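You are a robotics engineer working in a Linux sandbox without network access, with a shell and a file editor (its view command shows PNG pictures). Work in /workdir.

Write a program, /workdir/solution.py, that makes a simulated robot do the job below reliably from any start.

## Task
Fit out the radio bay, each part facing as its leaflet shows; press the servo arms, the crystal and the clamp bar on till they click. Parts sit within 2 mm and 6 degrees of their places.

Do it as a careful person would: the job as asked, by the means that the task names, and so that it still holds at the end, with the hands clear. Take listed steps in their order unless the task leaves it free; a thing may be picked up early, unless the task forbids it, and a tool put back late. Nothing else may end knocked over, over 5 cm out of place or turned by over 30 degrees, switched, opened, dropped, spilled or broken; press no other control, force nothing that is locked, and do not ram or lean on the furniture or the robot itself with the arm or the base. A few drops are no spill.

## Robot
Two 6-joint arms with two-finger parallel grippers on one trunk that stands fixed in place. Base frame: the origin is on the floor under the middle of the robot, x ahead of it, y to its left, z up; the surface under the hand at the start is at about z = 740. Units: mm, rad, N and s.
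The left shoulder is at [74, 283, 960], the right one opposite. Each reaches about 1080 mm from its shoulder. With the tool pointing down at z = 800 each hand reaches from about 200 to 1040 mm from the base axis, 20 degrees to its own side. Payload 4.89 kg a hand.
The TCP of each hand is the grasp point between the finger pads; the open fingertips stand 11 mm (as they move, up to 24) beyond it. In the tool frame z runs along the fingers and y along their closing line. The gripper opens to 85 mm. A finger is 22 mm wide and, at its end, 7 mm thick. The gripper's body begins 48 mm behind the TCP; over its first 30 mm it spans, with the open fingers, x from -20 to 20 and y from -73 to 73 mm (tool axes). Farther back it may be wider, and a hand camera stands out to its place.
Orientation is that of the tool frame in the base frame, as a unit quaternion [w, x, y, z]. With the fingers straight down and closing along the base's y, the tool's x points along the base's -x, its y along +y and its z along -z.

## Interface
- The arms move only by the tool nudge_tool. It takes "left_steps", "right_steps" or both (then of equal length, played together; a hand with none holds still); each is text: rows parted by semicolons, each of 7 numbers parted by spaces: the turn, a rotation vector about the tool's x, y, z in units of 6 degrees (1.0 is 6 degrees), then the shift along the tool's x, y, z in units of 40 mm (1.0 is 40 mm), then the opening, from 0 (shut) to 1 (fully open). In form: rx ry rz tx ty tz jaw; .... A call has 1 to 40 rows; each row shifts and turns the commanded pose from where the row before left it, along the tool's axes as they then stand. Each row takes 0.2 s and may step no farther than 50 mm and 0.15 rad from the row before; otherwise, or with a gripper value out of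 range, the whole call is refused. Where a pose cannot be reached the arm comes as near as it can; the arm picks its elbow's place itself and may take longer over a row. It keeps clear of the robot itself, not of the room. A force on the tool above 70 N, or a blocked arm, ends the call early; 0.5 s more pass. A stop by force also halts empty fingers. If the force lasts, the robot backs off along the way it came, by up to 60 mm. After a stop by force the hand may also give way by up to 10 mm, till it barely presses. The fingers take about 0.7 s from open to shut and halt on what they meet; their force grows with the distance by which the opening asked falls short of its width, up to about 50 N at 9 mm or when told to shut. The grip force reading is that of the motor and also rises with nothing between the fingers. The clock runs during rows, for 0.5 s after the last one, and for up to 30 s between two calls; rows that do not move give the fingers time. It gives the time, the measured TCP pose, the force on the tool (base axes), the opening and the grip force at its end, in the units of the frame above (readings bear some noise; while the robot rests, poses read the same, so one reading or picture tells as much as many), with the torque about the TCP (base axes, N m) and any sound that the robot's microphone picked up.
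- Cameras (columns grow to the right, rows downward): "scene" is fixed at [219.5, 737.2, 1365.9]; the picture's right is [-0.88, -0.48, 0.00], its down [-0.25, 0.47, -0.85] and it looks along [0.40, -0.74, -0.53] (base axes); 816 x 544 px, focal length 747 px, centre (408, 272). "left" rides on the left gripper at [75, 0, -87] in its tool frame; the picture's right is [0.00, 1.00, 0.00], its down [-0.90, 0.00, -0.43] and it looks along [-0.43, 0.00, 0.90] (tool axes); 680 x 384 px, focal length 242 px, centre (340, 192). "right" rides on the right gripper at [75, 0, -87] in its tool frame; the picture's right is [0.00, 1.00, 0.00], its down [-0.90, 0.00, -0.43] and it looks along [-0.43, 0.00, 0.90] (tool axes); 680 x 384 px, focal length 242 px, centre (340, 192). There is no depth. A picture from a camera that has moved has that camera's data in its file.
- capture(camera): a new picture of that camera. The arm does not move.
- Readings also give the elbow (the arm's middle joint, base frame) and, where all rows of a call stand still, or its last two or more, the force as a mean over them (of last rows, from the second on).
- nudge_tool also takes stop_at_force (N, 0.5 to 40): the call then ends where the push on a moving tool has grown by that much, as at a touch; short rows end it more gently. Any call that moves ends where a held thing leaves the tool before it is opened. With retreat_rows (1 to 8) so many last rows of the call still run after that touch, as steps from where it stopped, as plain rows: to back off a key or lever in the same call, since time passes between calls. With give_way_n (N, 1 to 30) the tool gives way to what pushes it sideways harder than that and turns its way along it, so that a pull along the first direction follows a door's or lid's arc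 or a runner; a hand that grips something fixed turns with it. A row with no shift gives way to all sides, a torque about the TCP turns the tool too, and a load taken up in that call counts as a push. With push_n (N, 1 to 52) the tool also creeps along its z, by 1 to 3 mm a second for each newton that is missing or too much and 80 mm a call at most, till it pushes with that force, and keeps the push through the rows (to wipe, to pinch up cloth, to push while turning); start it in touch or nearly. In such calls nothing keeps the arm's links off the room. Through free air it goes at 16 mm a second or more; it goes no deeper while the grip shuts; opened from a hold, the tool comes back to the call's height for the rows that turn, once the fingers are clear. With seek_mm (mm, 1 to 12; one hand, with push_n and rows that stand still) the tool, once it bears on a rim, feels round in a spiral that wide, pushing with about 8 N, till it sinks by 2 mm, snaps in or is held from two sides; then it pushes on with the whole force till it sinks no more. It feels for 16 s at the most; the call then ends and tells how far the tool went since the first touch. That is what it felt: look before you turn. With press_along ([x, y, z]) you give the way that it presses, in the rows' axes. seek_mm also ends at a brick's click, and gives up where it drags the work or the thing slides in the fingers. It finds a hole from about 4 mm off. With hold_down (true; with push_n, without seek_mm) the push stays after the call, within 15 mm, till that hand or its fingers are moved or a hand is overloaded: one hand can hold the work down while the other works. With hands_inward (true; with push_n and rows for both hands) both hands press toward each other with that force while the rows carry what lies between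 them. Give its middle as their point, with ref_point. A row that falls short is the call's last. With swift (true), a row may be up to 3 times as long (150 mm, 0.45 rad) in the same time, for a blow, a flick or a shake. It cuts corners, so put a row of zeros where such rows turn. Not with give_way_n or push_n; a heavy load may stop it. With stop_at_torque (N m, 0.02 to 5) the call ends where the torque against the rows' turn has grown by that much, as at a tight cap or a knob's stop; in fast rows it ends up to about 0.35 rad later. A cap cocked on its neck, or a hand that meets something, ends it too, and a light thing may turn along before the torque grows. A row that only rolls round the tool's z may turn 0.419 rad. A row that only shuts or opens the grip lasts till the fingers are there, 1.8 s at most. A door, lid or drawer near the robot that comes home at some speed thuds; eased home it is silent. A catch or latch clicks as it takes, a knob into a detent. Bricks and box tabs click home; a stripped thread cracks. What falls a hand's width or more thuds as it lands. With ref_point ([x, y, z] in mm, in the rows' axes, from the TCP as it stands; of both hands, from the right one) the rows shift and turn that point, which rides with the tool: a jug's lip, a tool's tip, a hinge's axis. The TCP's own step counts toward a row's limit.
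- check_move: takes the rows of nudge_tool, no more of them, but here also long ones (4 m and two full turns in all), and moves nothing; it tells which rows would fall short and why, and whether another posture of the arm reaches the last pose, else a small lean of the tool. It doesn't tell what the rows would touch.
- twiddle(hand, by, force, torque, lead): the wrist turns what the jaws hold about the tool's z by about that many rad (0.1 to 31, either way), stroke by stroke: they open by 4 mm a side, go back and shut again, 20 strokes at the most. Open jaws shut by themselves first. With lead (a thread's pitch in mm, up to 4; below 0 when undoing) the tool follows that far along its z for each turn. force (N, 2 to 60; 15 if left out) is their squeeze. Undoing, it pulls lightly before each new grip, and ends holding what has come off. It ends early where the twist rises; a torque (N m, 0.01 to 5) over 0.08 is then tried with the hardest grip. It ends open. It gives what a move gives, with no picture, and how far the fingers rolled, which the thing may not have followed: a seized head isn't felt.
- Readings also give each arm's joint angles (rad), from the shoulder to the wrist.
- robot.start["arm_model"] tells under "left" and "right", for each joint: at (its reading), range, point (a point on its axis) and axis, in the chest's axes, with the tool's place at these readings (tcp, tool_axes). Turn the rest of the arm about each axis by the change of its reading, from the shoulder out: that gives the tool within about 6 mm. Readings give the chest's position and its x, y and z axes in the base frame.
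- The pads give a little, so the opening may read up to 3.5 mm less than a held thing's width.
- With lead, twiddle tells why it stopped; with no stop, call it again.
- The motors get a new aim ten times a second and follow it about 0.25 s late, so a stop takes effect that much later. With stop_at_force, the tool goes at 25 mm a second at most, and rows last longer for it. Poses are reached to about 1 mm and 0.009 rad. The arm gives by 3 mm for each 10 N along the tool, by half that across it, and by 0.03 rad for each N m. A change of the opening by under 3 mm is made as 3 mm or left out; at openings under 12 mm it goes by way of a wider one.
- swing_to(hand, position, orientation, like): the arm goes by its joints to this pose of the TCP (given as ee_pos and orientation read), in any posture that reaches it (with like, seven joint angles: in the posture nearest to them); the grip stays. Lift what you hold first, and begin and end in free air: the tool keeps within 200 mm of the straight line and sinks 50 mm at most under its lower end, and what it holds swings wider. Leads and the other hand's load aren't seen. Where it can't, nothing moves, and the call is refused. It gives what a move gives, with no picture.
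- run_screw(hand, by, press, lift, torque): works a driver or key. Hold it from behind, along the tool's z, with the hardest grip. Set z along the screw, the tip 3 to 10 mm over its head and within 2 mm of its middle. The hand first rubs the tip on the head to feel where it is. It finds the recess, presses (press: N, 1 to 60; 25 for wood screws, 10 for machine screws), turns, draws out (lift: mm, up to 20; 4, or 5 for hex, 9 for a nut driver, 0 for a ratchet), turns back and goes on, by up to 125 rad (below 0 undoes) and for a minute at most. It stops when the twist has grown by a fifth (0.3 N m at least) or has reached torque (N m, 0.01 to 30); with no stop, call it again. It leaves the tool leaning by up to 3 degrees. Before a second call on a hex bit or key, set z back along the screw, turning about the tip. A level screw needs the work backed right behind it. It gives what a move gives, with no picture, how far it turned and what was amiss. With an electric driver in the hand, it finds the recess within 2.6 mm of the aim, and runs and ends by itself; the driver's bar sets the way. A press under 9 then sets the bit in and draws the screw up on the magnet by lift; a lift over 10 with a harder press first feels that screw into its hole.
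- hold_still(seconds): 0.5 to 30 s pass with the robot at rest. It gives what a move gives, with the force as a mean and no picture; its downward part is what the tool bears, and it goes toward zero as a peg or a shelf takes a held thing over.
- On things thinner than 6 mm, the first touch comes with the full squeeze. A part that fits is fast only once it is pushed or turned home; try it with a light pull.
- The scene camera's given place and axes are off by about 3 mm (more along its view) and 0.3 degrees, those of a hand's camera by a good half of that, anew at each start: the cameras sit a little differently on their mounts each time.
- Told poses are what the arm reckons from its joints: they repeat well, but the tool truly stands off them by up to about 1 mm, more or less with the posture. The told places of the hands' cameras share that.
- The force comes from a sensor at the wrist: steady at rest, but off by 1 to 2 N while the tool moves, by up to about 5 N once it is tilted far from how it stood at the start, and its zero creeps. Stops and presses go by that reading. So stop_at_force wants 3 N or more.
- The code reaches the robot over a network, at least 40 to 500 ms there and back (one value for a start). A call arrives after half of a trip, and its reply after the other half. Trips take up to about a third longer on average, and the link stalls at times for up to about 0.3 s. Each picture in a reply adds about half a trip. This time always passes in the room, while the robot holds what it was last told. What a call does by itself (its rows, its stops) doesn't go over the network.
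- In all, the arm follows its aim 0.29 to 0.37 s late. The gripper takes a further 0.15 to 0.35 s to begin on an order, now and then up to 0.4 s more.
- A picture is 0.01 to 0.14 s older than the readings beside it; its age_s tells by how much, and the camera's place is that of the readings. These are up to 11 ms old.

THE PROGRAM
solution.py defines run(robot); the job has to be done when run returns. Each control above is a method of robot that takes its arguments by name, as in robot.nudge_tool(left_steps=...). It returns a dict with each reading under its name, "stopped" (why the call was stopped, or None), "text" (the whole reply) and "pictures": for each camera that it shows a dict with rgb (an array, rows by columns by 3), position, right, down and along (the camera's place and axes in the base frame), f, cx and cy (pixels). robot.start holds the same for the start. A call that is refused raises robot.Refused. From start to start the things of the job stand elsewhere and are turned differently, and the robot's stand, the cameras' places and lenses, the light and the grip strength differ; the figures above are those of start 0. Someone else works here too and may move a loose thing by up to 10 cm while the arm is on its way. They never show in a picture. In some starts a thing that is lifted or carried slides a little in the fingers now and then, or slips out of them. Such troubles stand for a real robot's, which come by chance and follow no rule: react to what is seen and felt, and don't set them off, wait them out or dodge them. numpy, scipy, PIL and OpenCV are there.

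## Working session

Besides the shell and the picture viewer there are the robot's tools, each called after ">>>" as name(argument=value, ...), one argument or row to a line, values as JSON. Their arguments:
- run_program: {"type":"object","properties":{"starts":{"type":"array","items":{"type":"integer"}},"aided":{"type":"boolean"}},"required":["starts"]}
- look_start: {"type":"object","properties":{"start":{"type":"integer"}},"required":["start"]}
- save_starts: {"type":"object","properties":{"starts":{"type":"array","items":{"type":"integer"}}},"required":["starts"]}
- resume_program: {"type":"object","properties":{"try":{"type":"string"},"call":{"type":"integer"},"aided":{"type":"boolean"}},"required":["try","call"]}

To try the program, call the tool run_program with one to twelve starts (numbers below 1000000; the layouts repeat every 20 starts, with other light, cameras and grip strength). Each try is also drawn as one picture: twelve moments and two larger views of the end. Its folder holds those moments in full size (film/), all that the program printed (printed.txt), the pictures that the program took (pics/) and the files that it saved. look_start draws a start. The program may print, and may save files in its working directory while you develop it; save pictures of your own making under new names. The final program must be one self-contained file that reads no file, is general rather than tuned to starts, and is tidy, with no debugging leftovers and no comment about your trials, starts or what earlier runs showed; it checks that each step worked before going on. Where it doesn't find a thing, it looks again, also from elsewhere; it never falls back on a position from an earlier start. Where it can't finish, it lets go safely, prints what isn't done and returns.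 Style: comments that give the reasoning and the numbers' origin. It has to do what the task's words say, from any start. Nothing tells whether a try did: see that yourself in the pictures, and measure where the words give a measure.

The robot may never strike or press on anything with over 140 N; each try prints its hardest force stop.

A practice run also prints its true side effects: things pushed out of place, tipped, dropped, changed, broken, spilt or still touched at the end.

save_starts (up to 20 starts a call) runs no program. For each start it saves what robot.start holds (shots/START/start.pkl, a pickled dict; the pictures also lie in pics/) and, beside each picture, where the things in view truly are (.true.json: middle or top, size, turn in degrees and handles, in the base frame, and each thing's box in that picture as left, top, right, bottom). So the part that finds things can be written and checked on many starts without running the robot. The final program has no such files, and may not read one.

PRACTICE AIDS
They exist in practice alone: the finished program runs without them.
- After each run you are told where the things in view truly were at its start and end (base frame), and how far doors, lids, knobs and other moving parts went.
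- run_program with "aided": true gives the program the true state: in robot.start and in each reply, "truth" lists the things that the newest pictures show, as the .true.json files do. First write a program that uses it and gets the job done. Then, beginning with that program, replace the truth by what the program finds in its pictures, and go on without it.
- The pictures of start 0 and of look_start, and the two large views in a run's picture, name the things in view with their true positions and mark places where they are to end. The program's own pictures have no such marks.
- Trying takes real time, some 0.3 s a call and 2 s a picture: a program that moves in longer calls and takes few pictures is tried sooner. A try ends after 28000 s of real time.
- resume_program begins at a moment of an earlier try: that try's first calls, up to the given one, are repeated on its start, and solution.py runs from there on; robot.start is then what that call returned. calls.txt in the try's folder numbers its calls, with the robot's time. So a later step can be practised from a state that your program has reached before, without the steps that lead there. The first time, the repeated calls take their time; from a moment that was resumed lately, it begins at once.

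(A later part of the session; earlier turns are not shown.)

```bash
cd /workdir && cat src/30_views.py src/35_finding.py
```

```text
# ------------------------------------------------------------------------------------------------
# Pictures
# ------------------------------------------------------------------------------------------------

# The hand camera in the tool frame, from the data sheet: columns are right, down, along, place.
MOUNT = np.array([[0.0, -0.9026, -0.4305, 75.0],
                  [1.0, 0.0, 0.0, 0.0],
                  [0.0, -0.4305, 0.9026, -87.0],
                  [0.0, 0.0, 0.0, 1.0]])
MOUNT[:3, :3] = Rotation.from_matrix(MOUNT[:3, :3]).as_matrix()


def camera_pose(picture):
    pose = shift(*picture["position"])
    axes = np.column_stack([picture["right"], picture["down"], picture["along"]])
    pose[:3, :3] = Rotation.from_matrix(axes).as_matrix()
    return pose


def table_colour(rgb):
    """The colour of the table, which is the large, nearly grey area in a picture's upper half.
    Where it is burnt out, its tint is taken from its shadows and its level from its dimmest channel."""
    pixels = rgb[:rgb.shape[0] * 5 // 9:2, ::2].reshape(-1, 3).astype(float)
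    grey = pixels[np.ptp(pixels, axis=1) < 0.3 * pixels.max(1)]
    colour = np.percentile(grey, 65, axis=0)
    if colour.max() < 250:
        return colour
    unburnt = grey[(grey.max(1) < 250) & (grey.max(1) > 225)]
    tint = np.median(unburnt, axis=0) if len(unburnt) > 50 else TABLE_RGB
    return tint / tint.min() * (colour.min() if colour.min() < 250 else 265.0)


def colour_features(colours):
    """Redness, blueness and brightness of colours given relative to the table's; shade changes
    mainly the last. The added 0.1 calms the grain in dark areas."""
    red, green, blue = np.moveaxis(colours, -1, 0)
    level = np.maximum(red + green + blue, 0) / 3 + 0.1
    return np.stack([(red - green) / level, (blue - green) / level, np.log(level)], axis=-1)


class View:
    """A picture with its camera, and with the hand that hides a part of it."""

    def __init__(self, picture, pose, white, tool, gap):
        self.pose, self.tool, self.white, self.lights = pose, tool, white, (1.0,)
        self.f = picture["f"]
        self.middle = np.array([picture["cx"], picture["cy"]]) - 0.5  # pixel centres are whole numbers
        self.size = np.array(picture["rgb"].shape[1::-1])
        self.colours = cv2.GaussianBlur(picture["rgb"].astype(np.float32) / np.float32(white), (0, 0), 0.6)
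        self.fingers = (gripper(round(gap * 2) / 2), tool)

    def shaded(self):
        """The same view, judged for what lies between the fingers: they keep up to three quarters
        of the light off it."""
        view = copy(self)
        view.lights = (1.0, 0.55, 0.3)
        view.__dict__.pop("odds", None)
        return view

    def judge(self, colours):
        """For each paint, how it fares against the one that goes best with a colour: 0 to 1."""
        features = colour_features(colours)
        like = np.zeros(features.shape[:-1] + (len(PALETTE),), np.float32)
        for (paint, (rgb, tint_spread, level_spread)), light in product(PALETTE.items(), self.lights):
            typical = colour_features(np.minimum(light * np.array(rgb) / TABLE_RGB, 255 / self.white))
            # Sheen washes a colour out by a fifth or so, but hardly changes its hue.
            strength = np.hypot(*typical[:2])
            scale = np.diag(1 / np.array([tint_spread + 0.2 * strength, tint_spread + 0.025 * strength, level_spread]))
            off = (features - np.float32(typical)) @ np.float32(turn(z=heading(typical))[:3, :3] @ scale)
            like[..., paint] = np.maximum(like[..., paint], 1 / (1 + np.einsum("...k,...k", off, off) / 6))
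        like = np.square(np.square(like))
        like[..., BLACK] = np.maximum(like[..., BLACK], 0.55 * like[..., STEEL])  # black plastic under a lamp
        return np.minimum(like / np.maximum(like[..., :SHADE].max(-1, keepdims=True), 0.02), 1)

    @cached_property
    def odds(self):
        return self.judge(self.colours)

    @cached_property
    def clear(self):
        """The pixels that the hand doesn't hide."""
        return self.expect([]) == NOTHING

    def expect(self, things):
        """The paint that each pixel should show, worked out for every third one."""
        columns, rows = np.meshgrid(*(np.arange(1.0, n + 1, 3) for n in self.size))
        paints = self.cast(np.column_stack([columns.ravel(), rows.ravel()]), things)[3].reshape(rows.shape)
        return paints.repeat(3, 0).repeat(3, 1)[:self.size[1], :self.size[0]]

    def project(self, points):
        local = apply(inv(self.pose), points)
        return self.middle + self.f * local[..., :2] / np.maximum(local[..., 2:], 1.0)

    def inside(self, pixels, margin=1):
        return ((pixels >= margin) & (pixels <= self.size - 1 - margin)).all(-1)

    def rays(self, pixels):
        local = np.concatenate([(pixels - self.middle) / self.f, np.ones(pixels.shape[:-1] + (1,))], -1)
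        return local @ self.pose[:3, :3].T / np.linalg.norm(local, axis=-1, keepdims=True)

    def on_level(self, pixels, z):
        """Where the rays through pixels meet the height z."""
        rays, eye = self.rays(np.asarray(pixels, float)), self.pose[:3, 3]
        return eye + rays * (z - eye[2]) / np.minimum(rays[..., 2:], -1e-3)

    def cast(self, pixels, things):
        """What pixels show of things (shape, pose): depth, number of the thing and solid, paint."""
        rays = self.rays(pixels)
        depth = np.full(len(rays), np.inf)
        thing, solid, paint = np.full((3, len(rays)), NOTHING)
        for number, (shape, pose) in enumerate([*things, self.fingers]):
            found, index, normals = shape.cast(apply(inv(pose), self.pose[:3, 3]), rays @ pose[:3, :3])
            nearer = found < depth
            depth[nearer], thing[nearer], solid[nearer] = found[nearer], number, index[nearer]
            paint[nearer] = lit(shape.paints[index[nearer]], normals[nearer] @ pose[2, :3])
        return depth, thing, solid, paint


def sample(image, pixels):
    """Bilinear samples; pixels has two axes before the last."""
    spots = pixels.astype(np.float32)
    return cv2.remap(image, spots[..., 0], spots[..., 1], cv2.INTER_LINEAR, borderMode=cv2.BORDER_REPLICATE)


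def gains(view, shape, poses):
    """For many poses at once: by how many pixels the shape's right paints outnumber the wrong."""
    points, normals, paints, area = shape.surface
    local = np.float32(inv(view.pose) @ poses)
    seen = local[:, :3, :3] @ np.float32(points.T) + local[:, :3, 3:]
    depth = np.maximum(seen[:, 2], 10)
    covered = np.maximum(-(seen * (local[:, :3, :3] @ np.float32(normals.T))).sum(1), 0) / depth ** 3
    column, row = (np.rint(view.middle[k] + view.f * seen[:, k] / depth).astype(int) for k in (0, 1))
    inside = (column >= 0) & (column < view.size[0]) & (row >= 0) & (row < view.size[1])
    column, row = column * inside, row * inside
    votes = (2 * view.odds[row, column, lit(paints, poses[:, 2, :3] @ normals.T)] - 1) * (inside & view.clear[row, column])
    return (covered * votes).sum(1) * area * view.f ** 2


def search(views, shape, seeds, spread, axes=np.eye(4), rounds=5):
    """The pose near one of the seeds that covers the right paints best. spread: how far to look,
    along and about these axes. Each round scatters the best so far half as widely as the last."""
    dice = np.random.default_rng(0)
    best = np.array(seeds)
    for scale in 0.5 ** np.arange(rounds):
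        poses = best[np.arange(360) % len(best)]
        six = dice.uniform(-scale, scale, (len(poses), 6)) * spread
        six[:len(best)] = 0
        pivots = poses[:, :3, :3] @ shape.centre + poses[:, :3, 3]
        poses[:, :3, :3] = Rotation.from_rotvec(six[:, 3:] @ axes[:3, :3].T, degrees=True).as_matrix() @ poses[:, :3, :3]
        poses[:, :3, 3] = pivots + six[:, :3] @ axes[:3, :3].T - poses[:, :3, :3] @ shape.centre
        scores = sum(gains(view, shape, poses) for view in views)
        best = poses[np.argsort(-scores)[:12]]
    return best[0], scores.max()


def agreement(view, shape, pose, others):
    """How much of the shape's near side is in sight, and how well its paints agree there; 0 to 1."""
    points, normals, paints, _ = shape.surface
    sight = apply(inv(pose), view.pose[:3, 3]) - points
    distance = np.linalg.norm(sight, axis=1)
    weights = np.maximum((sight * normals).sum(1), 0) / distance
    pixels = view.project(apply(pose, points))
    seen = np.flatnonzero((weights > 0) & view.inside(pixels))
    seen = seen[view.cast(pixels[seen], [(shape, pose), *others])[0] > distance[seen] - 1.0]
    column, row = np.rint(pixels[seen]).astype(int).T
    total, paints = weights[seen].sum() + 1e-9, lit(paints, normals @ pose[2, :3])
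    return total / (weights.sum() + 1e-9), weights[seen] @ view.odds[row, column, paints[seen]] / total


def outline(view, shape, pose, others):
    """The points where the shape's paint should change in the picture. Gives for each the point
    (own frame), its weight, its pixel, the outward normal in the picture and the paints on both sides."""
    eye = apply(inv(pose), view.pose[:3, 3])
    to_eye = eye - shape.edges[:, :3]
    faces = [np.where((to_eye * normals).sum(1) > 0, lit(shape.paints[shape.owner], normals @ pose[2, :3]), NOTHING)
             for normals in (shape.edges[:, 6:9], shape.edges[:, 9:12])]
    keep = np.flatnonzero((faces[0] != faces[1]) & (shape.paints[shape.owner] != VEIL))
    keep = keep[view.inside(view.project(apply(pose, shape.edges[keep, :3])), 4)]
    edges, owner = shape.edges[keep], shape.owner[keep]
    pixels = view.project(apply(pose, edges[:, :3]))
    along = view.project(apply(pose, edges[:, :3] + edges[:, 3:6])) - pixels
    lengths = np.linalg.norm(along, axis=1) + 1e-9
    normals = along[:, ::-1] * [1, -1] / lengths[:, None]
    outward = view.project(apply(pose, edges[:, :3] + 0.1 * (edges[:, 6:9] + edges[:, 9:12]))) - pixels
    normals *= np.sign((normals * outward).sum(1, keepdims=True))
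    things = [(shape, pose), *others]
    _, thing, solid, inner = view.cast(pixels - normals, things)
    depth, _, _, outer = view.cast(pixels + normals, things)
    good = (thing == 0) & (solid == owner) & (outer != inner) & (outer != VEIL)
    good &= depth > np.linalg.norm(to_eye[keep], axis=1) - 2.0  # not the rim of something nearer
    weights = np.minimum(lengths / 2, 1)  # samples less than 2 px apart tell nothing new
    weights[(inner == DIM) & (outer != WHITE)] *= 0.3  # a dim face hardly differs from a shadow
    return edges[good, :3], weights[good], pixels[good], normals[good], inner[good], outer[good]


def find_edges(view, pixels, normals, inner, outer, reach):
    """Along each normal: the offset (px) of the step from the inner paint to the outer, and how
    much to trust it."""
    offsets = np.arange(-reach - 3, reach + 3.01, 0.5)
    colours = sample(view.colours, pixels[:, None] + offsets[None, :, None] * normals[:, None])
    odds = view.judge(colours)
    rows = np.arange(len(pixels))
    own = odds[rows, :, inner]
    unknown = np.isin(outer, (NOTHING, SHADE))[:, None]
    beyond = np.where(unknown, 1 - 0.9 * own, odds[rows, :, outer] * (1 - 0.5 * own))
    step = np.zeros(own.shape)
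    step[:, 1:-1] = np.linalg.norm(colours[:, 2:] - colours[:, :-2], axis=-1)
    # The paints are judged 1.5 and 2.5 px to each side, where the blur has faded.
    score = step[:, 6:-6] * (np.maximum(own[:, 3:-9], own[:, 1:-11]) + 0.02)
    score *= np.maximum(beyond[:, 9:-3], beyond[:, 11:-1]) + 0.1
    score *= np.exp(-0.5 * (offsets[6:-6] / reach) ** 2)
    best = score.argmax(1) + 6
    for _ in range(2):  # climb to the very top of the step, then take its centre of mass
        best = np.clip(best + step[rows[:, None], best[:, None] + [-1, 0, 1]].argmax(1) - 1, 4, len(offsets) - 5)
    around = best[:, None] + np.arange(-3, 4)
    mass = np.maximum(step[rows[:, None], around] - 0.5 * step[rows, best][:, None], 0) + 1e-9
    return (mass * offsets[around]).sum(1) / mass.sum(1), np.clip(score.max(1) / 0.04, 0, 1)


def fit(views, shape, pose, slack, others=(), reaches=(6, 4, 2.5, 2, 2), axes=np.eye(4)):
    """Moves a shape till its outline lies on the edges in the views. slack: how far it may be off,
    along and about these axes. Gives the pose and the share of the outline that was found."""
    start, moved, share = pose, np.zeros(6), 0.0
    pivot, axes = apply(pose, shape.centre), axes[:3, :3]
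    slack = np.asarray(slack, float) + 1e-4
    for reach in reaches:
        rows, misses, trusts, total = [], [], [], 0.0
        for view in views:
            points, weights, pixels, normals, inner, outer = outline(view, shape, pose, others)
            if len(points):
                miss, trust = find_edges(view, pixels, normals, inner, outer, reach)
                world = apply(pose, points)
                lever = world - apply(pose, shape.centre)
                motions = list(axes.T) + [np.cross(axis, lever) * np.pi / 180 for axis in axes.T]
                rows.append(np.column_stack([((view.project(world + 0.01 * m) - pixels) * normals).sum(1) * 100
                                             for m in motions]))
                misses.append(miss)
                trusts.append(trust * weights)
                total += weights.sum()
        if not rows:
            return start, 0.0
        rows, misses, trusts = np.vstack(rows), np.concatenate(misses), np.concatenate(trusts)
        step = np.zeros(6)
        for width in np.geomspace(reach, max(0.5, reach / 5), 6):
            # Neighbouring samples err together, so each counts as if it were good to 1 px only.
            weights = trusts / (1 + ((misses - rows @ step) / width) ** 2) ** 2
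            step = np.linalg.solve(rows.T * weights @ rows + np.diag(slack ** -2),
                                   rows.T @ (weights * misses) - moved / slack ** 2)
        moved += step
        pose = shift(*(pivot + axes @ moved[:3])) @ turn(*(axes @ moved[3:])) @ shift(*-pivot) @ start
        share = trusts @ (np.abs(misses - rows @ step) < 1.0) / total
    return pose, share


# ------------------------------------------------------------------------------------------------
# Finding things
# ------------------------------------------------------------------------------------------------

CLEAN, SURE, LIKELY = 0.7, 0.55, 0.3  # qualities: a clean match has 0.6 to 0.9, a chance one 0.2 at most


def middle(shape, pose):
    return apply(pose, shape.centre)


def laid(shape, rest, place, yaw):
    """The shape at rest with its middle over this place and its underside at that height."""
    pose = turn(z=yaw) @ rest
    return shift(*(place - np.r_[middle(shape, pose)[:2], apply(pose, shape.corners)[:, 2].min()])) @ pose


def spun(shape, pose, angle):
    """The pose turned about the upright through the shape's middle."""
    pivot = middle(shape, pose)
    return shift(*pivot) @ turn(z=angle) @ shift(*-pivot) @ pose


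def rolled(shape, pose, angle):
    """The pose turned about the shape's own length."""
    return pose @ shift(*shape.centre) @ turn(y=angle) @ shift(*-shape.centre)


def floors(place, things):
    """The heights that a part near a place (x, y) may lie at, the most widespread first."""
    grid = np.array([(x, y, -300.0) for x in range(-12, 13, 3) for y in range(-12, 13, 3)])
    eye, rays = np.r_[place, TABLE + 300], grid / np.linalg.norm(grid, axis=1, keepdims=True)
    levels = np.full(len(rays), TABLE)
    for shape, pose in things:
        levels = np.maximum(levels, eye[2] + rays[:, 2] * shape.cast(apply(inv(pose), eye), rays @ pose[:3, :3])[0])
    found = []
    while len(levels) >= 8 and len(found) < 3:
        alike = np.abs(levels[:, None] - levels) < 1.5
        group = alike[alike.sum(1).argmax()]
        if group.sum() >= 8:
            found.append(np.median(levels[group]))
        levels = levels[~group]
    return found


def nearby(things, shape, pose, reach=150):
    return [(s, p) for s, p in things
            if np.linalg.norm(middle(s, p) - middle(shape, pose)) < s.radius + shape.radius + reach]


def patches(view, kind, things):
    """Patches of a kind's paints that the known things don't explain: x, y and area (mm2)."""
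    expected = view.expect(things)
    for paint in kind.keys:
        explained = ndimage.binary_dilation((expected == paint) | (expected == VEIL) | ~view.clear, iterations=3)
        mask = ndimage.binary_opening((view.odds[..., paint] > 0.6) & ~explained, np.ones((2, 2)))
        _, _, stats, centres = cv2.connectedComponentsWithStats(np.uint8(mask))
        # A patch is taken to lie on what its ray meets: the table or a known thing.
        levels = np.maximum(view.pose[2, 3] + np.minimum(view.rays(centres)[:, 2], -1e-3) * view.cast(centres, things)[0], TABLE)
        for count, centre, level in zip(stats[1:, cv2.CC_STAT_AREA], centres[1:], levels[1:]):
            place = view.on_level(centre, level + kind.shape.centre[2])
            area = count * (apply(inv(view.pose), place)[2] / view.f) ** 2
            if count >= 8 and area < 3 * kind.shape.radius ** 2 and 200 < place[0] < 1000 and abs(place[1]) < 600:
                yield place[0], place[1], area


def quality(views, shape, pose, things):
    """How well both paints and outline agree, 0 to 1, over the views that show the shape."""
    weights, marks = [0.05], [0.0]
    for view in views:
        seen, agree = agreement(view, shape, pose, things)
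        _, lengths, pixels, normals, inner, outer = outline(view, shape, pose, things)
        if seen > 0.2 and len(pixels) > 10:
            miss, trust = find_edges(view, pixels, normals, inner, outer, 2.5)
            weights.append(seen ** 2)
            marks.append(agree * np.average(trust * (np.abs(miss) < 1.5), weights=lengths))
    return np.average(marks, weights=weights)


def best_views(views, place):
    views = [view for view in views if view.inside(view.project(place))]
    return sorted(views, key=lambda view: np.linalg.norm(view.pose[:3, 3] - place))[:4]


def track(views, shape, pose, things, spread=8, angle=6):
    """Finds a shape near a pose, as if slid on its support. Gives its pose and the quality."""
    views, things = best_views(views, middle(shape, pose)), nearby(things, shape, pose)
    if not views:
        return pose, 0.0
    guesses = pose, search(views, shape, [pose], [spread, spread, 0, 0, 0, angle])[0]
    fits = [fit(views, shape, guess, [4, 4, 0, 0, 0, 6], things, reaches=(4, 2.5, 2))[0] for guess in guesses]
    return best([(p, quality(views, shape, p, things)) for p in fits])


def weighed(kind, trial, things):
    """A trial (pose, quality) marked down by how unlikely it is that a part lies so: in an unusual
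    way, aslant with nothing to lean on, or sunk or afloat by more than the 1.5 mm of measuring."""
    pose, mark = trial
    points = apply(pose, kind.shape.surface[0])
    gap = min([np.inf] + [shape.distance(apply(inv(at), points), but=SHADE).min() for shape, at in things if shape is not LEAFLET])
    if pose[2, :3] @ kind.rests[0][2, :3] < 0.99:
        mark *= 0.92 if np.abs(pose[2, :3]).max() > 0.99 else 0.78 if gap < 2 else 0.6
    gap = min(gap, points[:, 2].min() - TABLE, 4)  # when well afloat, it may lie on a part that it hides
    return pose, mark * 0.85 ** max(abs(gap) - 1.5, 0) if kind.holds else mark


def propped(views, kind, pose, things):
    """Like track, for a part that may lean on something; that takes two views."""
    shape = kind.shape
    views, things = best_views(views, middle(shape, pose)), nearby(things, shape, pose)
    if len(views) < 2:
        return pose, 0.0
    seeds = [shift(z=z) @ pose for z in (0, -6, 6, 12)]
    pose, _ = search(views, shape, [search(views, shape, seeds, [8, 8, 6, 35, 35, 20])[0]], [3, 3, 3, 12, 12, 8])
    pose, _ = fit(views, shape, pose, [3, 3, 3, 8, 8, 6], things, reaches=(4, 2.5, 2, 2))
    return weighed(kind, (pose, 0.92 * quality(views, shape, pose, things)), things)  # freedom flatters a match


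def best(trials):
    return max(trials, key=lambda trial: trial[1])


def locate(views, kind, place, things):
    """The pose and quality of a kind that lies somehow near a place (x, y)."""
    shape = kind.shape
    views, spread = best_views(views, np.r_[place, TABLE]), max(12, shape.radius / 2)
    trials = [(shift(*place, TABLE), 0.0)]
    for floor, rest in product(floors(place, things) if kind.holds else [TABLE], kind.rests if views else ()):
        # Paints alone hardly tell which way a thing points, so the outline picks among four ways.
        ways = [search(views, shape, [laid(shape, rest, np.r_[place, floor], way + yaw) for yaw in (-30, 0, 30)],
                       [spread, spread, 0, 0, 0, 15]) for way in (0, 90, 180, 270)]
        for pose, gain in ways:
            if gain > 0.5 * best(ways)[1]:
                trials.append(weighed(kind, track(views, shape, pose, things), things))
                note("trial", kind.name, floor, upward(pose), middle(shape, trials[-1][0]), trials[-1][1], trials[-1][1])
        if best(trials)[1] > CLEAN:
            return best(trials)
    likeliest = sorted(trials, key=lambda trial: -trial[1])[:3]
    trials += [propped(views, kind, pose, things) for pose, mark in likeliest if mark > 0.15 and kind.holds]
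    note("propped", [(middle(shape, p), p[2, :3], m) for p, m in trials[-3:] if m > 0.2])
    return best(trials)


def find(views, kind, count, things, hints):
    """Up to count poses of a kind that isn't among the known things; hints are tried first."""
    shape, found = kind.shape, []

    def is_new(pose):
        taken = [p for p, _ in found] + [p for s, p in things if s is shape]
        return all(np.linalg.norm(middle(shape, p) - middle(shape, pose)) > 15 for p in taken)

    for hint in filter(is_new, hints):
        pose, mark = track(views, shape, hint, things, 3, 3)
        if mark > 0.4 and len(found) < count:
            found.append((pose, 1.0))
    things = things + [(shape, pose) for pose, _ in found]
    spots = np.array([spot for view in views if len(found) < count for spot in patches(view, kind, things)]).reshape(-1, 3)
    for _ in range(12):
        if not len(spots) or sum(mark > SURE for _, mark in found) >= count:
            break
        near = np.linalg.norm(spots[:, None, :2] - spots[:, :2], axis=-1) < max(15, 0.6 * shape.radius)
        cluster = near[(near @ np.sqrt(spots[:, 2])).argmax()]
        pose, mark = locate(views, kind, np.average(spots[cluster, :2], 0, spots[cluster, 2]), things)
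        spots = spots[~cluster]
        if mark > LIKELY and is_new(pose):
            found.append((pose, mark))
            spots = spots[np.linalg.norm(spots[:, :2] - middle(shape, pose)[:2], axis=1) > shape.radius]
    return [pose for pose, _ in sorted(found, key=lambda trial: -trial[1])[:count]]


def shows_print(view, pose):
    """Only a line of print tells the pack's top from its sides. It darkens the middle of the face
    by about 15 %, against the strips 4 mm to each side."""
    x, y = np.meshgrid(np.arange(-7, 7.1, 0.5), np.arange(-16, 17, 1.0))
    face = apply(pose, np.stack([x, y, 0 * x + PACK.high[2]], -1))
    level = sample(view.colours, view.project(face))[..., :2].mean((0, 2))
    return any(level[k - 2:k + 3].mean() < 0.95 * min(level[k - 9:k - 6].mean(), level[k + 7:k + 10].mean())
               for k in range(11, 18))


def find_leaflet(views):
    """Sweeps a plane with the leaflet's slope through the room till the print on it falls in the
    same place in all views."""
    step = 5.0
    across, up = np.meshgrid(np.arange(-400, 480, step), np.arange(10, LEAFLET_LENGTH, step))
    face = apply(turn(y=-LEAFLET_SLOPE), np.stack([up, across, 0 * up], -1))
    prints = []
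    for view in views:
        level = np.log(view.colours.mean(-1) + 0.1)
        detail = cv2.GaussianBlur(level, (0, 0), 1.2) - cv2.GaussianBlur(level, (0, 0), 5)
        prints.append(np.tanh(15 * detail) * ndimage.binary_erosion(view.clear, iterations=8))
    most, found = 0.0, None
    for foot in np.arange(650, 1000, step):
        for yaw in range(-12, 13, 2):
            pose = shift(foot, 0, TABLE) @ turn(z=yaw)
            seen = np.array([sample(p, view.project(apply(pose, face))) for p, view in zip(prints, views)])
            match = (seen.sum(0) ** 2 - (seen ** 2).sum(0)).sum(0)
            windows = np.convolve(match, np.ones(int(LEAFLET_WIDTH / step)), "same")
            if windows.max() > most:
                most, found = windows.max(), pose @ shift(y=across[0, windows.argmax()])
    return found
```

```bash
cd /workdir && cat src/40_hand.py src/50_planning.py
```

```text
# ------------------------------------------------------------------------------------------------
# One arm with its hand and camera
# ------------------------------------------------------------------------------------------------

OPEN = 85.0


class Mishap(Exception):
    """A step went otherwise than planned; the job goes on after a fresh look."""


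def between(a, b, step=40.0, angle=8.0):
    """Poses on the straight way from a (left out) to b. The defaults are safely inside a row's
    limits of 50 mm and 0.15 rad."""
    six = twist(inv(a) @ b)
    count = int(max(np.linalg.norm(six[:3]) / step, np.linalg.norm(six[3:]) / angle)) + 1
    return [a @ from_twist(six * (k + 1) / count) for k in range(count)]


class Hand:
    def __init__(self, robot, side):
        self.robot, self.side = robot, side
        self.sign = 1 if side == "left" else -1
        self.park = shift(450, 450 * self.sign, 1050) @ DOWN  # high up at its own side
        self.twin = (PARKED, shift(450, -450 * self.sign, 1050))  # the other arm, when parked
        self.mount, self.white = MOUNT, None
        self.clicked = False
        self.read(robot.start)
        self.aim, self.jaw = self.pose, OPEN  # what the hand was last told; rows count from there
        self.rests = 1  # how many readings the aim has been checked against
        model = robot.start["arm_model"][side]
        self.turning = [i for i, axis in enumerate(model["axis"]) if any(axis)]
        self.at, self.range, points, self.axes = (np.array(model[key])[self.turning]
                                                  for key in ("at", "range", "point", "axis"))
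        self.points = points + robot.start["chest position"]  # the chest's axes are the base's
        self.home = self.pose

    def read(self, reply):
        self.reply = reply
        self.pose = shift(*reply[self.side + "_ee_pos"])
        self.pose[:3, :3] = Rotation.from_quat(np.roll(reply[self.side + "_orientation"], -1)).as_matrix()
        self.gap = reply[self.side + "_finger_gap"]
        self.force = np.array(reply[self.side + "_wrist_force"])
        self.clicked |= "snap" in str(reply.get("heard"))

    def chain(self, joints):
        """The tool's pose at these joint angles, and each joint's point and axis."""
        pose, points, axes = np.eye(4), [], []
        turns = Rotation.from_rotvec(self.axes * (joints - self.at)[:, None]).as_matrix()
        for point, axis, rotation in zip(self.points, self.axes, turns):
            points.append(apply(pose, point))
            axes.append(pose[:3, :3] @ axis)
            link = shift(*(point - rotation @ point))
            link[:3, :3] = rotation
            pose = pose @ link
        return pose @ self.home, np.array(points), np.array(axes)

    def solve(self, goal, margin=0.02):
        """Joint angles for a pose in the posture of the start (elbow up, wrist down), or None.
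        margin (rad) is kept from the joints' ends and from the stretched arm."""
        joints = self.at.copy()
        for _ in range(30):
            pose, points, axes = self.chain(joints)
            miss = np.r_[goal[:3, 3] - pose[:3, 3], np.radians(rotvec(goal @ inv(pose)))]
            if np.linalg.norm(miss * [1, 1, 1, 200, 200, 200]) < 0.5:
                joints[5] = np.radians(wrap(np.degrees(joints[5])))
                inside = (joints > self.range[:, 0] + margin) & (joints < self.range[:, 1] - margin)
                return joints if inside.all() and joints[2] > 0.1 + 2 * margin and np.sin(joints[4]) > 0.3 else None
            jacobian = np.vstack([np.cross(axes, pose[:3, 3] - points).T, axes.T])
            step = np.linalg.lstsq(jacobian, miss, rcond=None)[0]
            joints += step / max(1.0, np.abs(step[:5]).max() / 0.4)
        return None

    def limb(self, tool, joints):
        """Balls (x, y, z, radius) that enclose forearm and wrist."""
        line = [*self.chain(joints)[1][2:5], apply(tool, [0, 0, -242])]
        return np.array([[*(a + k * (b - a)), 62] for a, b in zip(line, line[1:]) for k in (0.25, 0.5, 0.75, 1)])

    def follow(self, poses, settle=0, **options):
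        """Plays poses as rows, then stands still for some rows. Tells whether all were played."""
        rows = []
        for pose in list(poses) + [None] * settle:
            six = np.zeros(6) if pose is None else twist(inv(self.aim) @ pose)
            rows.append(" ".join("%.5f" % v for v in (*six[3:] / 6, *six[:3] / 40, self.jaw / OPEN)))
            self.aim = self.aim @ from_twist(six)
        for k in range(0, len(rows), 40):
            self.read(self.robot.nudge_tool(**{self.side + "_steps": ";".join(rows[k:k + 40])}, **options))
            if self.reply["stopped"] or "push_n" in options or "give_way_n" in options:
                self.aim, self.rests = self.pose, 0
            if self.reply["stopped"]:
                return False
        return True

    def go(self, poses, **options):
        """A move through free air. Each reading at rest strays by about 0.3 mm from the aim, so
        after a touch has left the aim in doubt, it is drawn to the running mean of the readings."""
        if not self.follow(poses, 2, **options):
            raise Mishap("the %s hand was stopped: %s" % (self.side, self.reply["stopped"]))
        off = twist(inv(self.aim) @ self.pose)
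        self.rests = 1 if np.linalg.norm(off[:3]) > 2 else min(self.rests + 1, 4)
        self.aim = self.aim @ from_twist(off / self.rests)

    def move(self, goal, step=40.0, **options):
        self.go(between(self.aim, goal, step), **options)

    def lower(self, goal, force, **options):
        """Goes toward a pose till it meets that force. Tells whether it did."""
        return not self.follow(between(self.aim, goal, 3.0), stop_at_force=force, **options)

    def push(self, force, poses=(), **options):
        """Presses straight down, standing still or along some poses."""
        self.follow(poses, 0 if poses else 4, push_n=force, press_along=[float(-v) for v in self.aim[2, :3]], **options)
        if not self.reply["stopped"]:  # the aim stays sunk by what arm and pads give: 0.47 mm a newton
            self.aim = shift(z=-0.47 * max(self.force[2], 0)) @ self.pose

    def grip(self, gap):
        """Sets the opening; a row that does nothing else lasts till the fingers are there."""
        self.jaw = min(gap, OPEN)
        self.follow([], 1)

    def look(self):
        reply = self.robot.capture(camera=self.side)
        self.clicked |= "snap" in str(reply.get("heard"))
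        picture = reply["pictures"][self.side]
        if self.white is None:  # the exposure stays the same, and the first view is mostly table
            self.white = table_colour(picture["rgb"])
        # The camera's axes are told more finely than the tool's, its place less well than the TCP.
        tool = camera_pose(picture) @ inv(MOUNT)
        tool[:3, 3] = self.pose[:3, 3]
        return View(picture, tool @ self.mount, self.white, tool, self.gap)

    def calibrate(self, views):
        """The camera sits a millimetre or two off its told place; the pads in its views show how."""
        fixed = [copy(view) for view in views]
        for view in fixed:
            view.pose, view.fingers = MOUNT, (view.fingers[0], np.eye(4))
        pads, _ = fit(fixed, fixed[0].fingers[0], np.eye(4), [1.5, 1.5, 1.5, 0, 0, 0])
        self.mount = inv(pads) @ MOUNT
        for view in views:
            view.pose = view.tool @ self.mount


# ------------------------------------------------------------------------------------------------
# Planning: which hand takes a part how, and where it goes
# ------------------------------------------------------------------------------------------------

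CRUISE = TABLE + 95  # all that stands within the work is lower: the posts are 83 mm high
UP = np.array([0.0, 0.0, 1.0])

# Balls (x, y, z, radius; tool frame) round the gripper's body, its camera and the box at its back.
BODY = np.array([(0, 0, z, 46) for z in range(-100, -240, -30)]
                + [(80, 0, -98, 26), (55, 0, -105, 24), (-40, 0, -92, 22), (-40, 0, -120, 22)], float)


@lru_cache(None)
def finger_balls(gap):
    """Points along the edges of the fingers, as balls whose radius is the room to leave."""
    solids = gripper(gap).solids[:-1]
    return np.vstack([np.insert(s.edges[::2 if s.paint == BLACK else 5, :3], 3, 0.9 if s.paint == BLACK else 2, axis=1)
                      for s in solids])


def moved(pose, balls):
    return np.column_stack([apply(pose, balls[:, :3]), balls[:, 3]])


def is_clear(balls, things):
    """Whether balls keep off the table and the things."""
    if (balls[:, 2] - balls[:, 3]).min() < TABLE:
        return False
    for shape, pose in things:
        points, radii = apply(inv(pose), balls[:, :3]), balls[:, 3]
        near = ((points > shape.low - radii[:, None]) & (points < shape.high + radii[:, None])).all(1)
        if near.any() and (shape.distance(points[near]) < radii[near]).any():
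            return False
    return True


def lowest(tool, gap, load=None):
    """The height of the hand's lowest point; load is the held shape and its pose in the tool."""
    balls = moved(tool, np.vstack([finger_balls(round(gap)), BODY]))
    heights = balls[:, 2] - balls[:, 3]
    return min(heights.min(), apply(tool @ load[1], load[0].corners)[:, 2].min()) if load else heights.min()


def raised(tool, gap, load=None):
    return shift(z=max(0.0, CRUISE - lowest(tool, gap, load))) @ tool


def backed(tool, gap):
    """The tool drawn back along its axis till it is above everything."""
    return tool @ shift(z=max(0.0, CRUISE - lowest(tool, gap)) / tool[2, 2])


def can_stand(hand, tool, gap, things, margin=0.15):
    """Whether an arm reaches this pose and the way to it with its body clear of the things."""
    things, back = things + [hand.twin], backed(tool, gap)
    if not is_clear(np.vstack([moved(pose, BODY) for pose in [tool, *between(tool, back, 15)]]), things):
        return False
    for pose in (tool, raised(tool, gap), back):
        joints = hand.solve(pose, margin)
        if joints is None or not is_clear(hand.limb(pose, joints), things):
            return False
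    return True


def upward(pose):
    """The part's own axis, with its sign, that points most nearly up."""
    axis = np.abs(pose[2, :3]).argmax()
    return np.eye(3)[axis] * np.sign(pose[2, axis])


def righting(direction):
    """The least turn that points a direction up."""
    return turn(*Rotation.align_vectors([UP], [direction])[0].as_rotvec(degrees=True))


def levelled(pose):
    """The pose turned so as to lie flat."""
    return righting(pose[:3, :3] @ upward(pose)) @ pose


def settled(shape, pose):
    """Where a part ends that is let go on the table: if it leans on an end, it topples."""
    if np.abs(pose[2, :3]).max() > 0.99:
        return pose
    place = middle(shape, pose)[:2] - 0.75 * shape.high[1] * pose[:2, 2]
    return laid(shape, righting(pose[:3, 2]) @ pose, np.r_[place, TABLE], 0)


def has_room(tool, gap, things):
    """Whether the fingers are clear at a pose and on the way to it along their axis."""
    return all(is_clear(moved(tool @ shift(z=-back), finger_balls(round(gap))), things) for back in (0, 8, 16, 26, 38, 52))


def best_grasp(shape, hold, top, tilt, settings):
    """The tool's pose on a part, coming from its side top, tilted about the pinch, and the opening
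    to come with. The fingers must be clear in all settings (pose of the part, things round it).
    Of the shifts that allow this, the one that puts most of the pads on the part is taken."""
    pinch = np.eye(3)[hold.axis]
    base = np.eye(4)
    base[:3, :3] = np.column_stack([np.cross(top, pinch), pinch, -top])
    base = shift(*hold.centre) @ base @ turn(y=tilt)
    tips = fingertip(hold.width)
    base = base @ shift(z=min(10, np.abs(base[:3, 2]) @ hold.half) - tips)
    face = apply(inv(base), hold.face)
    shifts = [(np.mean((np.abs(face[:, 0] - x) < PAD_WIDTH / 2 + 0.2) & (face[:, 2] < tips + z + 0.01))
               - 0.004 * np.hypot(x, z), x, z) for x in range(-12, 13, 2) for z in np.arange(0, -18, -1.0)]
    settings = [(pose, nearby(things, shape, pose, 120) + [(shape, pose)]) for pose, things in settings]
    nearly_shut = finger_balls(int(hold.width + 3.2))
    for cover, x, z in sorted(shifts, reverse=True):
        grasp = base @ shift(x, 0, z)
        if cover < 0.2:
            break
        bite = tips + z - face[:, 2].min()  # has to outlast the errors of camera and arm, 1 mm each
        if bite > 2.4 and all(is_clear(moved(pose @ grasp, nearly_shut), things) for pose, things in settings):
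            for gap in (hold.width + 12, hold.width + 7):
                if all(has_room(pose @ grasp, gap, things) for pose, things in settings):
                    return grasp, gap
    return None


@dataclass
class Move:
    hand: Hand
    hold: Hold  # none for a drag
    grasp: np.ndarray  # the tool in the part's frame
    gap: float  # the opening on the way in and out
    goal: np.ndarray  # where the part goes: on the table; for a final move, from its seat; for a drag, the way
    final: bool = False


class Planner:
    """Plans the next move of one part, given all other things and the tool poses that have failed."""

    def __init__(self, hands, kind, seat, things, failed):
        self.hands, self.kind, self.seat, self.things, self.failed = hands, kind, seat, things, failed

    def plan(self, pose):
        if not best_grasp(self.kind.shape, self.kind.holds[0], UP, 0, [(self.seat, self.things)]):
            return None  # something lies in the way at its place
        return self.fitting(pose) or self.turning(pose) or self.shifting(pose) or self.dragging(pose)

    def takers(self, pose, grasp, gap, toward):
        """The hands and rolls that can take this grasp, the hand on that side first."""
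        rolls = (grasp, grasp @ turn(z=180))
        if not any(max(apart(pose @ roll, tool)) < 10 for roll in rolls for tool in self.failed):
            for hand, roll in product(sorted(self.hands, key=lambda hand: -hand.sign * toward), rolls):
                if can_stand(hand, pose @ roll, gap, self.things):
                    yield hand, roll

    def pinches(self, pose, tilts):
        """Ways to take the part as it lies and to set it down likewise: hand, hold, grasp and gap."""
        shape, top = self.kind.shape, upward(pose)
        settings = [(pose, self.things), (laid(shape, levelled(pose), TABLE * UP, 0), [])]
        for tilt, hold in product(tilts, self.kind.holds):
            found = None if top[hold.axis] else best_grasp(shape, hold, top, tilt, settings)
            for hand, grasp in self.takers(pose, *found, pose[1, 3]) if found else ():
                yield hand, hold, grasp, found[1]

    def fitting(self, pose):
        """Straight into its place, with the hand as upright as can be."""
        hold = self.kind.holds[0]
        for tilt in (0, -12, 12, -24, 24) if upward(pose)[2] > 0 else ():
            moves = []
            for yaw in self.kind.yaws:
                seat = self.seat @ turn(z=yaw)
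                found = best_grasp(self.kind.shape, hold, UP, tilt, [(pose, self.things), (seat, self.things)])
                for hand, grasp in self.takers(pose, *found, pose[1, 3] + 2 * seat[1, 3]) if found else ():
                    if can_stand(hand, seat @ grasp, found[1], self.things):
                        moves.append(Move(hand, hold, grasp, found[1], turn(z=yaw), True))
            if moves:  # with the camera on the robot's side, it sees more of the bay; then the least turn
                return min(moves, key=lambda m: (m.hand is not moves[0].hand, (self.seat @ m.goal @ m.grasp)[0, 0] > 0,
                                                 apart(pose, self.seat @ m.goal)[1]))
        return None

    def turning(self, pose):
        """A quarter turn toward upright, or else from a side onto an end: the hand leans one way to
        take the part and the other way to set it down. What can't stand so is set down leaning by
        14 degrees, to topple onto its underside."""
        shape, top = self.kind.shape, upward(pose)
        for hold, sense in product(self.kind.holds[::-1], SIGNS) if top[2] <= 0 else ():
            new_top = sense * np.cross(top, np.eye(3)[hold.axis])
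            if not top[hold.axis] and (new_top[2] > top[2] or new_top[1]):
                stands = any(abs(rest[2, :3] @ new_top) > 0.9 for rest in self.kind.rests)
                rest = righting(new_top if stands else new_top + 0.25 * UP)
                settings = [(pose, self.things), (laid(shape, rest, TABLE * UP, 0), [])]
                for tilt in (45, 52, 38):
                    found = best_grasp(shape, hold, top, -sense * tilt, settings)
                    for hand, grasp in self.takers(pose, *found, pose[1, 3]) if found else ():
                        for goal in self.landings(hand, pose, rest, grasp, found[1]):
                            return Move(hand, hold, grasp, found[1], goal)
        return None

    def shifting(self, pose):
        """As it lies, to a free spot from where it can go on. If a few tries don't find one, none will."""
        for hand, hold, grasp, gap in islice(self.pinches(pose, (0, -20, 20, -40, 40)), 3):
            for goal in islice(self.landings(hand, pose, levelled(pose), grasp, gap), 12):
                if self.fitting(goal) or self.turning(goal):
                    return Move(hand, hold, grasp, gap, goal)
        return None

    def dragging(self, pose):
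        """Where the fingers have no room, their shut tips draw the part along by its top: to where
        it can be pinched, or else as far toward free table as it goes."""
        points = apply(pose, self.kind.shape.surface[0])
        top = points[points[:, 2] > points[:, 2].max() - 1].mean(0)
        things = nearby(self.things, self.kind.shape, pose)

        def room(way):  # the part counts as lifted a little off what it lies on
            return min([0.0] + [shape.distance(apply(inv(at), points + way + 0.7 * UP), but=SHADE).min() for shape, at in things])

        spot, least = next(self.spots(pose), top), room(0) - 0.4
        ways = [apply(turn(z=yaw), [length, 0, 0]) for length in (12, 25, 45, 70) for yaw in range(0, 360, 20)]
        ways = [way for way in ways if all(room(share * way) > least for share in np.linspace(0.1, 1, 10))]
        moves = []
        for way in sorted(ways, key=lambda way: np.linalg.norm(top + way - spot))[:15]:
            for hand, tool in islice(self.touches(top, way), 1):
                moves.append(Move(hand, None, inv(pose) @ tool, 0.0, shift(*way)))
                if any(self.pinches(shift(*way) @ pose, (0,))):
                    return moves[-1]
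        return moves[0] if moves else None

    def touches(self, top, way):
        """Hands and tool poses that can set the shut fingertips on a point and keep them there
        along a way, the most upright first."""
        tips = gripper(0).corners
        for lean, roll in product((0, 20, 40), (0, 45, 90, 135)):
            for toward in range(0, 360, 45) if lean else (0,):
                tool = turn(*apply(turn(z=toward), [0, lean, 0])) @ turn(z=roll) @ DOWN
                corners = apply(tool, tips)
                tool = shift(*top - corners[corners[:, 2] < corners[:, 2].min() + 0.5].mean(0)) @ tool
                if all(has_room(shift(*share * way) @ tool, 0, self.things) for share in (0, 1, 0.3, 0.6)):
                    for hand, start in self.takers(np.eye(4), tool, 0, top[1]):
                        if can_stand(hand, shift(*way) @ start, 0, self.things):
                            yield hand, start

    def landings(self, hand, pose, rest, grasp, gap):
        """Poses on free table where this hand can set the part down, the easiest first."""
        was = heading((pose @ grasp)[:3, 1])
        for spot in self.spots(pose):
            goals = [laid(self.kind.shape, rest, spot, yaw) for yaw in range(0, 360, 45)]
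            for goal in sorted(goals, key=lambda goal: abs(wrap(heading((goal @ grasp)[:3, 1]) - was))):
                if has_room(goal @ grasp, gap, self.things) and can_stand(hand, goal @ grasp, gap, self.things):
                    yield goal

    def spots(self, pose):
        """Roomy spots in the middle of the table, which both arms reach."""
        grid = np.array([(x, y, TABLE) for x in range(380, 701, 20) for y in range(-240, 281, 20)], float)
        room = np.min([shape.distance(apply(inv(at), grid + 3 * UP)) for shape, at in self.things], axis=0)
        merit = np.minimum(room, 110) - 0.08 * np.linalg.norm(grid - pose[:3, 3], axis=1) - 0.08 * np.abs(grid[:, 1])
        merit[room < self.kind.shape.radius + 20] = -np.inf
        for _ in range(6):
            if merit.max() > -np.inf:
                spot = grid[merit.argmax()]
                merit[np.linalg.norm(grid - spot, axis=1) < 90] = -np.inf
                yield spot
```

```bash
cd /workdir && cat runs/023_start241/notes.txt | grep -v " trial " | cut -c1-330 | head -150
```

```text
#13 24s propped [[[ 600.28 -464.34  757.5 ] [0. 0. 1.] 0.50] [[ 600.31 -464.33  757.5 ] [-0. -0.  1.] 0.51]]
#13 24s propped [[[377.91 -96.18 762.97] [0.01 0.   1.  ] 0.55] [[377.91 -96.19 762.98] [0.01 0.   1.  ] 0.55]]
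#13 24s survey [[servo arm [521.00 21.00 760.00] [0.00 0.00 1.00]] [servo arm [519.00 -13.00 760.00] [0.00 0.00 1.00]] [servo arm [517.00 -48.00 760.00] [0.00 0.00 1.00]] [clamp bar [511.00 -143.00 758.00] [0.00 0.00 1.00]] [pack [534.00 -217.00 740.00] [0.00 0.00 1.00]] [receiver [381.00 -162.00 740.00] [0.00 0.00 1.00]] [servo
#13 24s plan servo right True 32.00 [389.94 174.94 740.  ] [ 0. -0. -1.] [0. 0. 0.]
#13 24s SLOW 54.05
#15 50s sight servo [0.86 0.34] [ 0.57 -0.5  -0.   -0.   -0.   -0.1 ]
#17 54s sight servo [0.90 0.35] [-0.07  0.05 -0.   -0.   -0.   -0.04]
#20 59s held [0.75] [ 0.1  -0.3  -0.08] [-0.    0.19 -0.11]
#23 65s DROP servo [556.3   7.6 886.6]
#24 67s Trouble with a servo: dropped on purpose.
#39 91s propped []
#39 91s propped []
#39 91s propped []
#39 91s propped []
#39 91s propped []
#39 91s propped []
#39 91s propped [[[463.1   75.59 745.71] [-0.98  0.18 -0.02] 0.47] [[463.1   75.58 745.68] [-0.98  0.18 -0.01] 0.48]]
#39 91s survey [[servo arm [519.00 -14.00 760.00] [0.00 0.00 1.00]] [servo arm [517.00 -49.00 760.00] [0.00 0.00 1.00]] [clamp bar [511.00 -144.00 758.00] [0.00 0.00 1.00]] [pack [534.00 -217.00 740.00] [0.00 0.00 1.00]] [receiver [381.00 -162.00 740.00] [0.00 0.00 1.00]] [servo [471.00 117.00 740.00] [0.00 0.00 1.00]] [servo [3
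#39 91s plan servo right True 32.00 [470.63 116.89 740.  ] [-0. -0. -1.] [0. 0. 0.]
#42 129s propped []
#42 129s sight servo [0.68 0.31 0.17 0.00] [-0.48  1.16 -0.   -0.    0.    0.68]
#44 136s propped []
#44 136s sight servo [0.70 0.28 0.64 0.12] [-0.   -0.18 -0.   -0.    0.   -0.14]
#47 147s held [0.65] [-0.3  -0.28 -0.01] [-0.01  0.18 -0.05]
#50 157s held [0.71 0.68 0.68 0.68] [ 0.18 -0.05  2.2 ] [-0.    0.08 -0.02]
#50 157s bay [0.87] [-0.19 -0.41 -0.   -0.    0.   -0.01]
#52 161s held [0.67 0.64 0.64 0.64] [ 0.06 -0.02  2.3 ] [ 0.01 -0.19 -0.  ]
#52 161s bay [0.85] [-0.24 -0.02  0.    0.    0.   -0.01]
#55 167s held [0.69 0.65 0.65 0.23] [ 0.16 -0.01  2.23] [ 0.03 -0.09 -0.11]
#55 167s bay [0.81] [ 0.11 -0.21  0.    0.    0.   -0.03]
#55 167s in? [-0.31  0.23  0.28  0.    0.08  0.19] [-2.8 -1.1  5.3]
#59 173s bay [0.88] [ 0.02  0.01  0.    0.    0.   -0.05]
#59 173s place servo 0.69 True [-0.08  0.2  -0.01 -0.4  -0.    0.14]
#59 173s plan servo right True 32.00 [377.94 -96.47 740.  ] [ 0.  0. -1.] [0. 0. 0.]
#61 181s sight servo [0.86 0.35] [-1.46 -2.73 -0.    0.   -0.   -0.1 ]
#63 184s sight servo [0.90 0.35] [ 0.08  0.15 -0.    0.    0.    0.1 ]
#66 189s held [0.75] [-0.2  -0.44 -0.04] [-0.08  0.15 -0.1 ]
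#69 196s DROP servo [ 504.8 -119.2  886.3]
#70 198s Trouble with a servo: dropped on purpose.
#85 224s propped []
#85 224s propped []
#85 224s propped []
#85 224s propped []
#85 224s propped [[[507.31 -13.2  767.12] [ 0.99 -0.03  0.11] 0.22] [[509.83 -14.56 759.64] [-0.97 -0.1  -0.24] 0.24]]
#85 224s propped []
#85 224s propped []
#85 224s propped []
#85 224s propped []
#85 224s propped []
#85 224s propped []
#85 224s propped []
#85 224s propped []
#85 224s propped []
#85 224s propped []
#85 224s propped [[[544.85 -19.48 752.56] [ 0.05 -0.   -1.  ] 0.51] [[544.89 -19.46 752.55] [-0.05  0.   -1.  ] 0.50] [[545.5  -17.23 752.07] [-0.88  0.1  -0.47] 0.28]]
#85 224s propped []
#85 224s propped []
#85 224s propped []
#85 224s propped []
#85 224s propped []
#85 224s propped []
#85 224s propped []
#85 224s propped []
#85 224s survey [[clamp bar [511.00 -150.00 758.00] [0.00 0.00 1.00]] [pack [534.00 -217.00 740.00] [0.00 0.00 1.00]] [receiver [381.00 -162.00 740.00] [0.00 0.00 1.00]] [servo [497.00 126.00 750.00] [-1.00 -0.00 -0.00]] [crystal [619.00 113.00 744.00] [-1.00 -0.00 -0.00]] [servo arm [462.00 80.00 746.00] [-1.00 -0.00 -0.00]] [s
#85 224s plan servo left False 65.80 [497.48 126.34 750.1 ] [-0.69 -0.16 -0.71] [480. 200. 740.]
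#85 224s SLOW 90.27
#87 258s propped []
#87 258s sight servo [0.75 0.20 0.69 0.00] [ 0.    0.05 -0.04 -0.32 -0.   -0.  ]
#89 266s propped [[[518.68 131.48 749.31] [-1.   -0.   -0.03] 0.64] [[518.66 131.46 749.26] [-1.   -0.   -0.03] 0.63]]
#89 266s sight servo [0.75 0.17 0.70 0.63] [ 0.    0.19 -0.18  0.23  0.    0.  ]
#97 294s plan servo right True 32.00 [480. 200. 740.] [ 0.  0. -1.] [0. 0. 0.]
#100 305s sight servo [0.86 0.37] [-0.25 -0.24 -0.    0.    0.   -0.3 ]
#102 308s sight servo [0.89 0.35] [ 0.    0.02 -0.    0.    0.   -0.03]
#105 313s held [0.78] [-0.   -0.33 -0.03] [-0.03  0.09 -0.04]
#108 319s held [0.78 0.74 0.74 0.74] [ 0.   -0.05  0.12] [ 0.01  0.25 -0.02]
#108 319s bay [0.85] [-0.1  -0.21 -0.   -0.    0.   -0.07]
#110 324s held [0.68 0.65 0.57 0.18] [-0.04 -0.05  0.01] [-0.    0.02 -0.  ]
#110 324s bay [0.83] [-0.22 -0.3   0.    0.    0.    0.03]
#113 329s held [0.76 0.73 0.30 0.29] [-0.07 -0.13 -0.03] [-0.03 -0.02  0.05]
#113 329s bay [0.70] [ 0.24 -0.23  0.    0.    0.    0.03]
#113 329s in? [ 0.32 -0.52 -0.34 -0.05  0.06 -0.06] [-1.4 -1.6  4.2]
#117 335s bay [0.85] [-0.26  0.21  0.    0.    0.   -0.06]
#117 335s place servo 0.71 True [ 0.06 -0.01 -0.08  0.52  0.06 -0.19]
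#117 335s PRINT Trouble with a servo: no servo is found.
#154 395s propped [[[499.88 -16.92 764.86] [ 0.83 -0.01 -0.55] 0.49] [[499.75 -16.95 764.87] [-0.84  0.01 -0.55] 0.44]]
#154 395s propped []
#154 395s propped []
#154 395s propped []
#154 395s propped []
#154 395s propped []
#154 395s propped []
#154 395s propped []
#154 395s propped []
#154 395s propped []
#154 395s propped []
#154 395s propped []
#154 395s propped [[[528.6    2.07 753.35] [-1.  0.  0.] 0.51] [[528.35   2.1  755.7 ] [-0.99  0.16  0.02] 0.32] [[528.06   3.03 755.71] [ 0.03 -0.34  0.94] 0.24]]
#154 395s propped []
#154 395s propped []
#154 395s propped []
#154 395s propped []
#154 395s propped []
#154 395s propped []
#154 395s propped []
#154 395s propped []
#154 395s propped []
#154 395s propped []
#154 395s propped []
#154 395s survey [[clamp bar [510.00 -150.00 758.00] [0.00 0.00 1.00]] [pack [533.00 -217.00 740.00] [0.00 0.00 1.00]] [receiver [381.00 -162.00 740.00] [0.00 0.00 1.00]] [servo [517.00 -10.00 777.00] [1.00 0.00 0.00]] [crystal [618.00 113.00 744.00] [-1.00 -0.00 -0.00]] [servo arm [461.00 80.00 746.00] [-1.00 -0.00 -0.00]] [ser
#154 395s plan servo right False 44.20 [517.29 -10.04 777.34] [ 0.11  0.8  -0.6 ] [400.  157.5 766.9]
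#154 395s SLOW 161.32
#157 437s propped []
#157 437s sight servo [0.43 0.12 0.29 0.00] [ 0.04  1.86  0.02  0.56 -0.01 -0.37]
#159 446s propped []
#159 446s sight servo [0.47 0.17 0.29 0.15] [ 0.18 -0.39  0.28 -0.71  0.01  0.47]
#168 482s plan servo left False 32.00 [400.  157.5 766.9] [ 0.  0. -1.] [384.09 164.09 766.9 ]
#171 492s propped []
#171 492s sight servo [0.68 0.62 0.62 0.00] [ 1.27  0.   -1.57  0.   -5.42 -0.  ]
#173 497s propped [[[399.96 169.42 762.06] [ 0.    0.99 -0.16] 0.23] [[398.78 169.07 757.2 ] [-0.06  0.24 -0.97] 0.36]]
#173 497s sight servo [0.62 0.57 0.59 0.47] [ 0.09  0.   -1.24  0.   -0.24 -0.  ]
#181 522s plan servo left False 32.00 [384.09 164.09 766.9 ] [-0.5  -0.5  -0.71] [380. 180. 740.]
#183 525s propped []
#183 525s sight servo [0.75 0.51 0.66 0.00] [ 0.68  0.   -2.06 -0.   -0.33 -0.  ]
#185 532s propped [[[401.62 180.66 765.74] [ 0.   -0.96  0.27] 0.42]]
#185 532s sight servo [0.64 0.49 0.64 0.43] [-0.08 -0.   -0.46  0.    0.03 -0.  ]
#193 558s plan servo right True 32.00 [380. 180. 740.] [ 0.  0. -1.] [0. 0. 0.]
#196 568s sight servo [0.82 0.34] [ 0.32  1.66 -0.   -0.   -0.   -0.79]
#198 572s sight servo [0.88 0.35] [ 0.2  -0.11 -0.   -0.   -0.   -0.04]
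#201 576s held [0.76] [ 0.49 -0.17 -0.05] [-0.05  0.25  0.05]
#204 584s DROP servo [ 647.7 -162.2  887.8]
#205 585s Trouble with a servo: dropped on purpose.
#244 648s propped []
#244 648s propped []
#244 648s propped []
#244 648s propped []
#244 648s propped []
#244 648s propped []
#244 648s propped []
#244 648s propped []
#244 648s propped []
#244 648s propped []
#244 648s propped []
#244 648s propped []
#244 648s survey [[clamp bar [509.00 -151.00 758.00] [0.00 0.00 1.00]] [pack [529.00 -216.00 740.00] [0.00 0.00 1.00]] [receiver [381.00 -162.00 740.00] [0.00 0.00 1.00]] [servo [633.00 -317.00 767.00] [0.00 1.00 0.00]] [crystal [618.00 113.00 744.00] [-1.00 -0.00 -0.00]] [servo arm [461.00 80.00 746.00] [-1.00 -0.00 -0.00]] [se
#244 648s plan servo right False 32.00 [ 633.12 -316.85  766.9 ] [-0.37  0.6  -0.71] [400. 180. 740.]
#244 648s SLOW 81.59
#247 686s propped []
#247 686s sight servo [0.34 0.51 0.51 0.00] [ -2.37   0.    43.6    0.   176.01   0.  ]
#247 686s plan servo right False 32.00 [ 654.19 -355.09  766.9 ] [ 0.33 -0.62 -0.71] [400. 180. 740.]
#250 698s propped []
```

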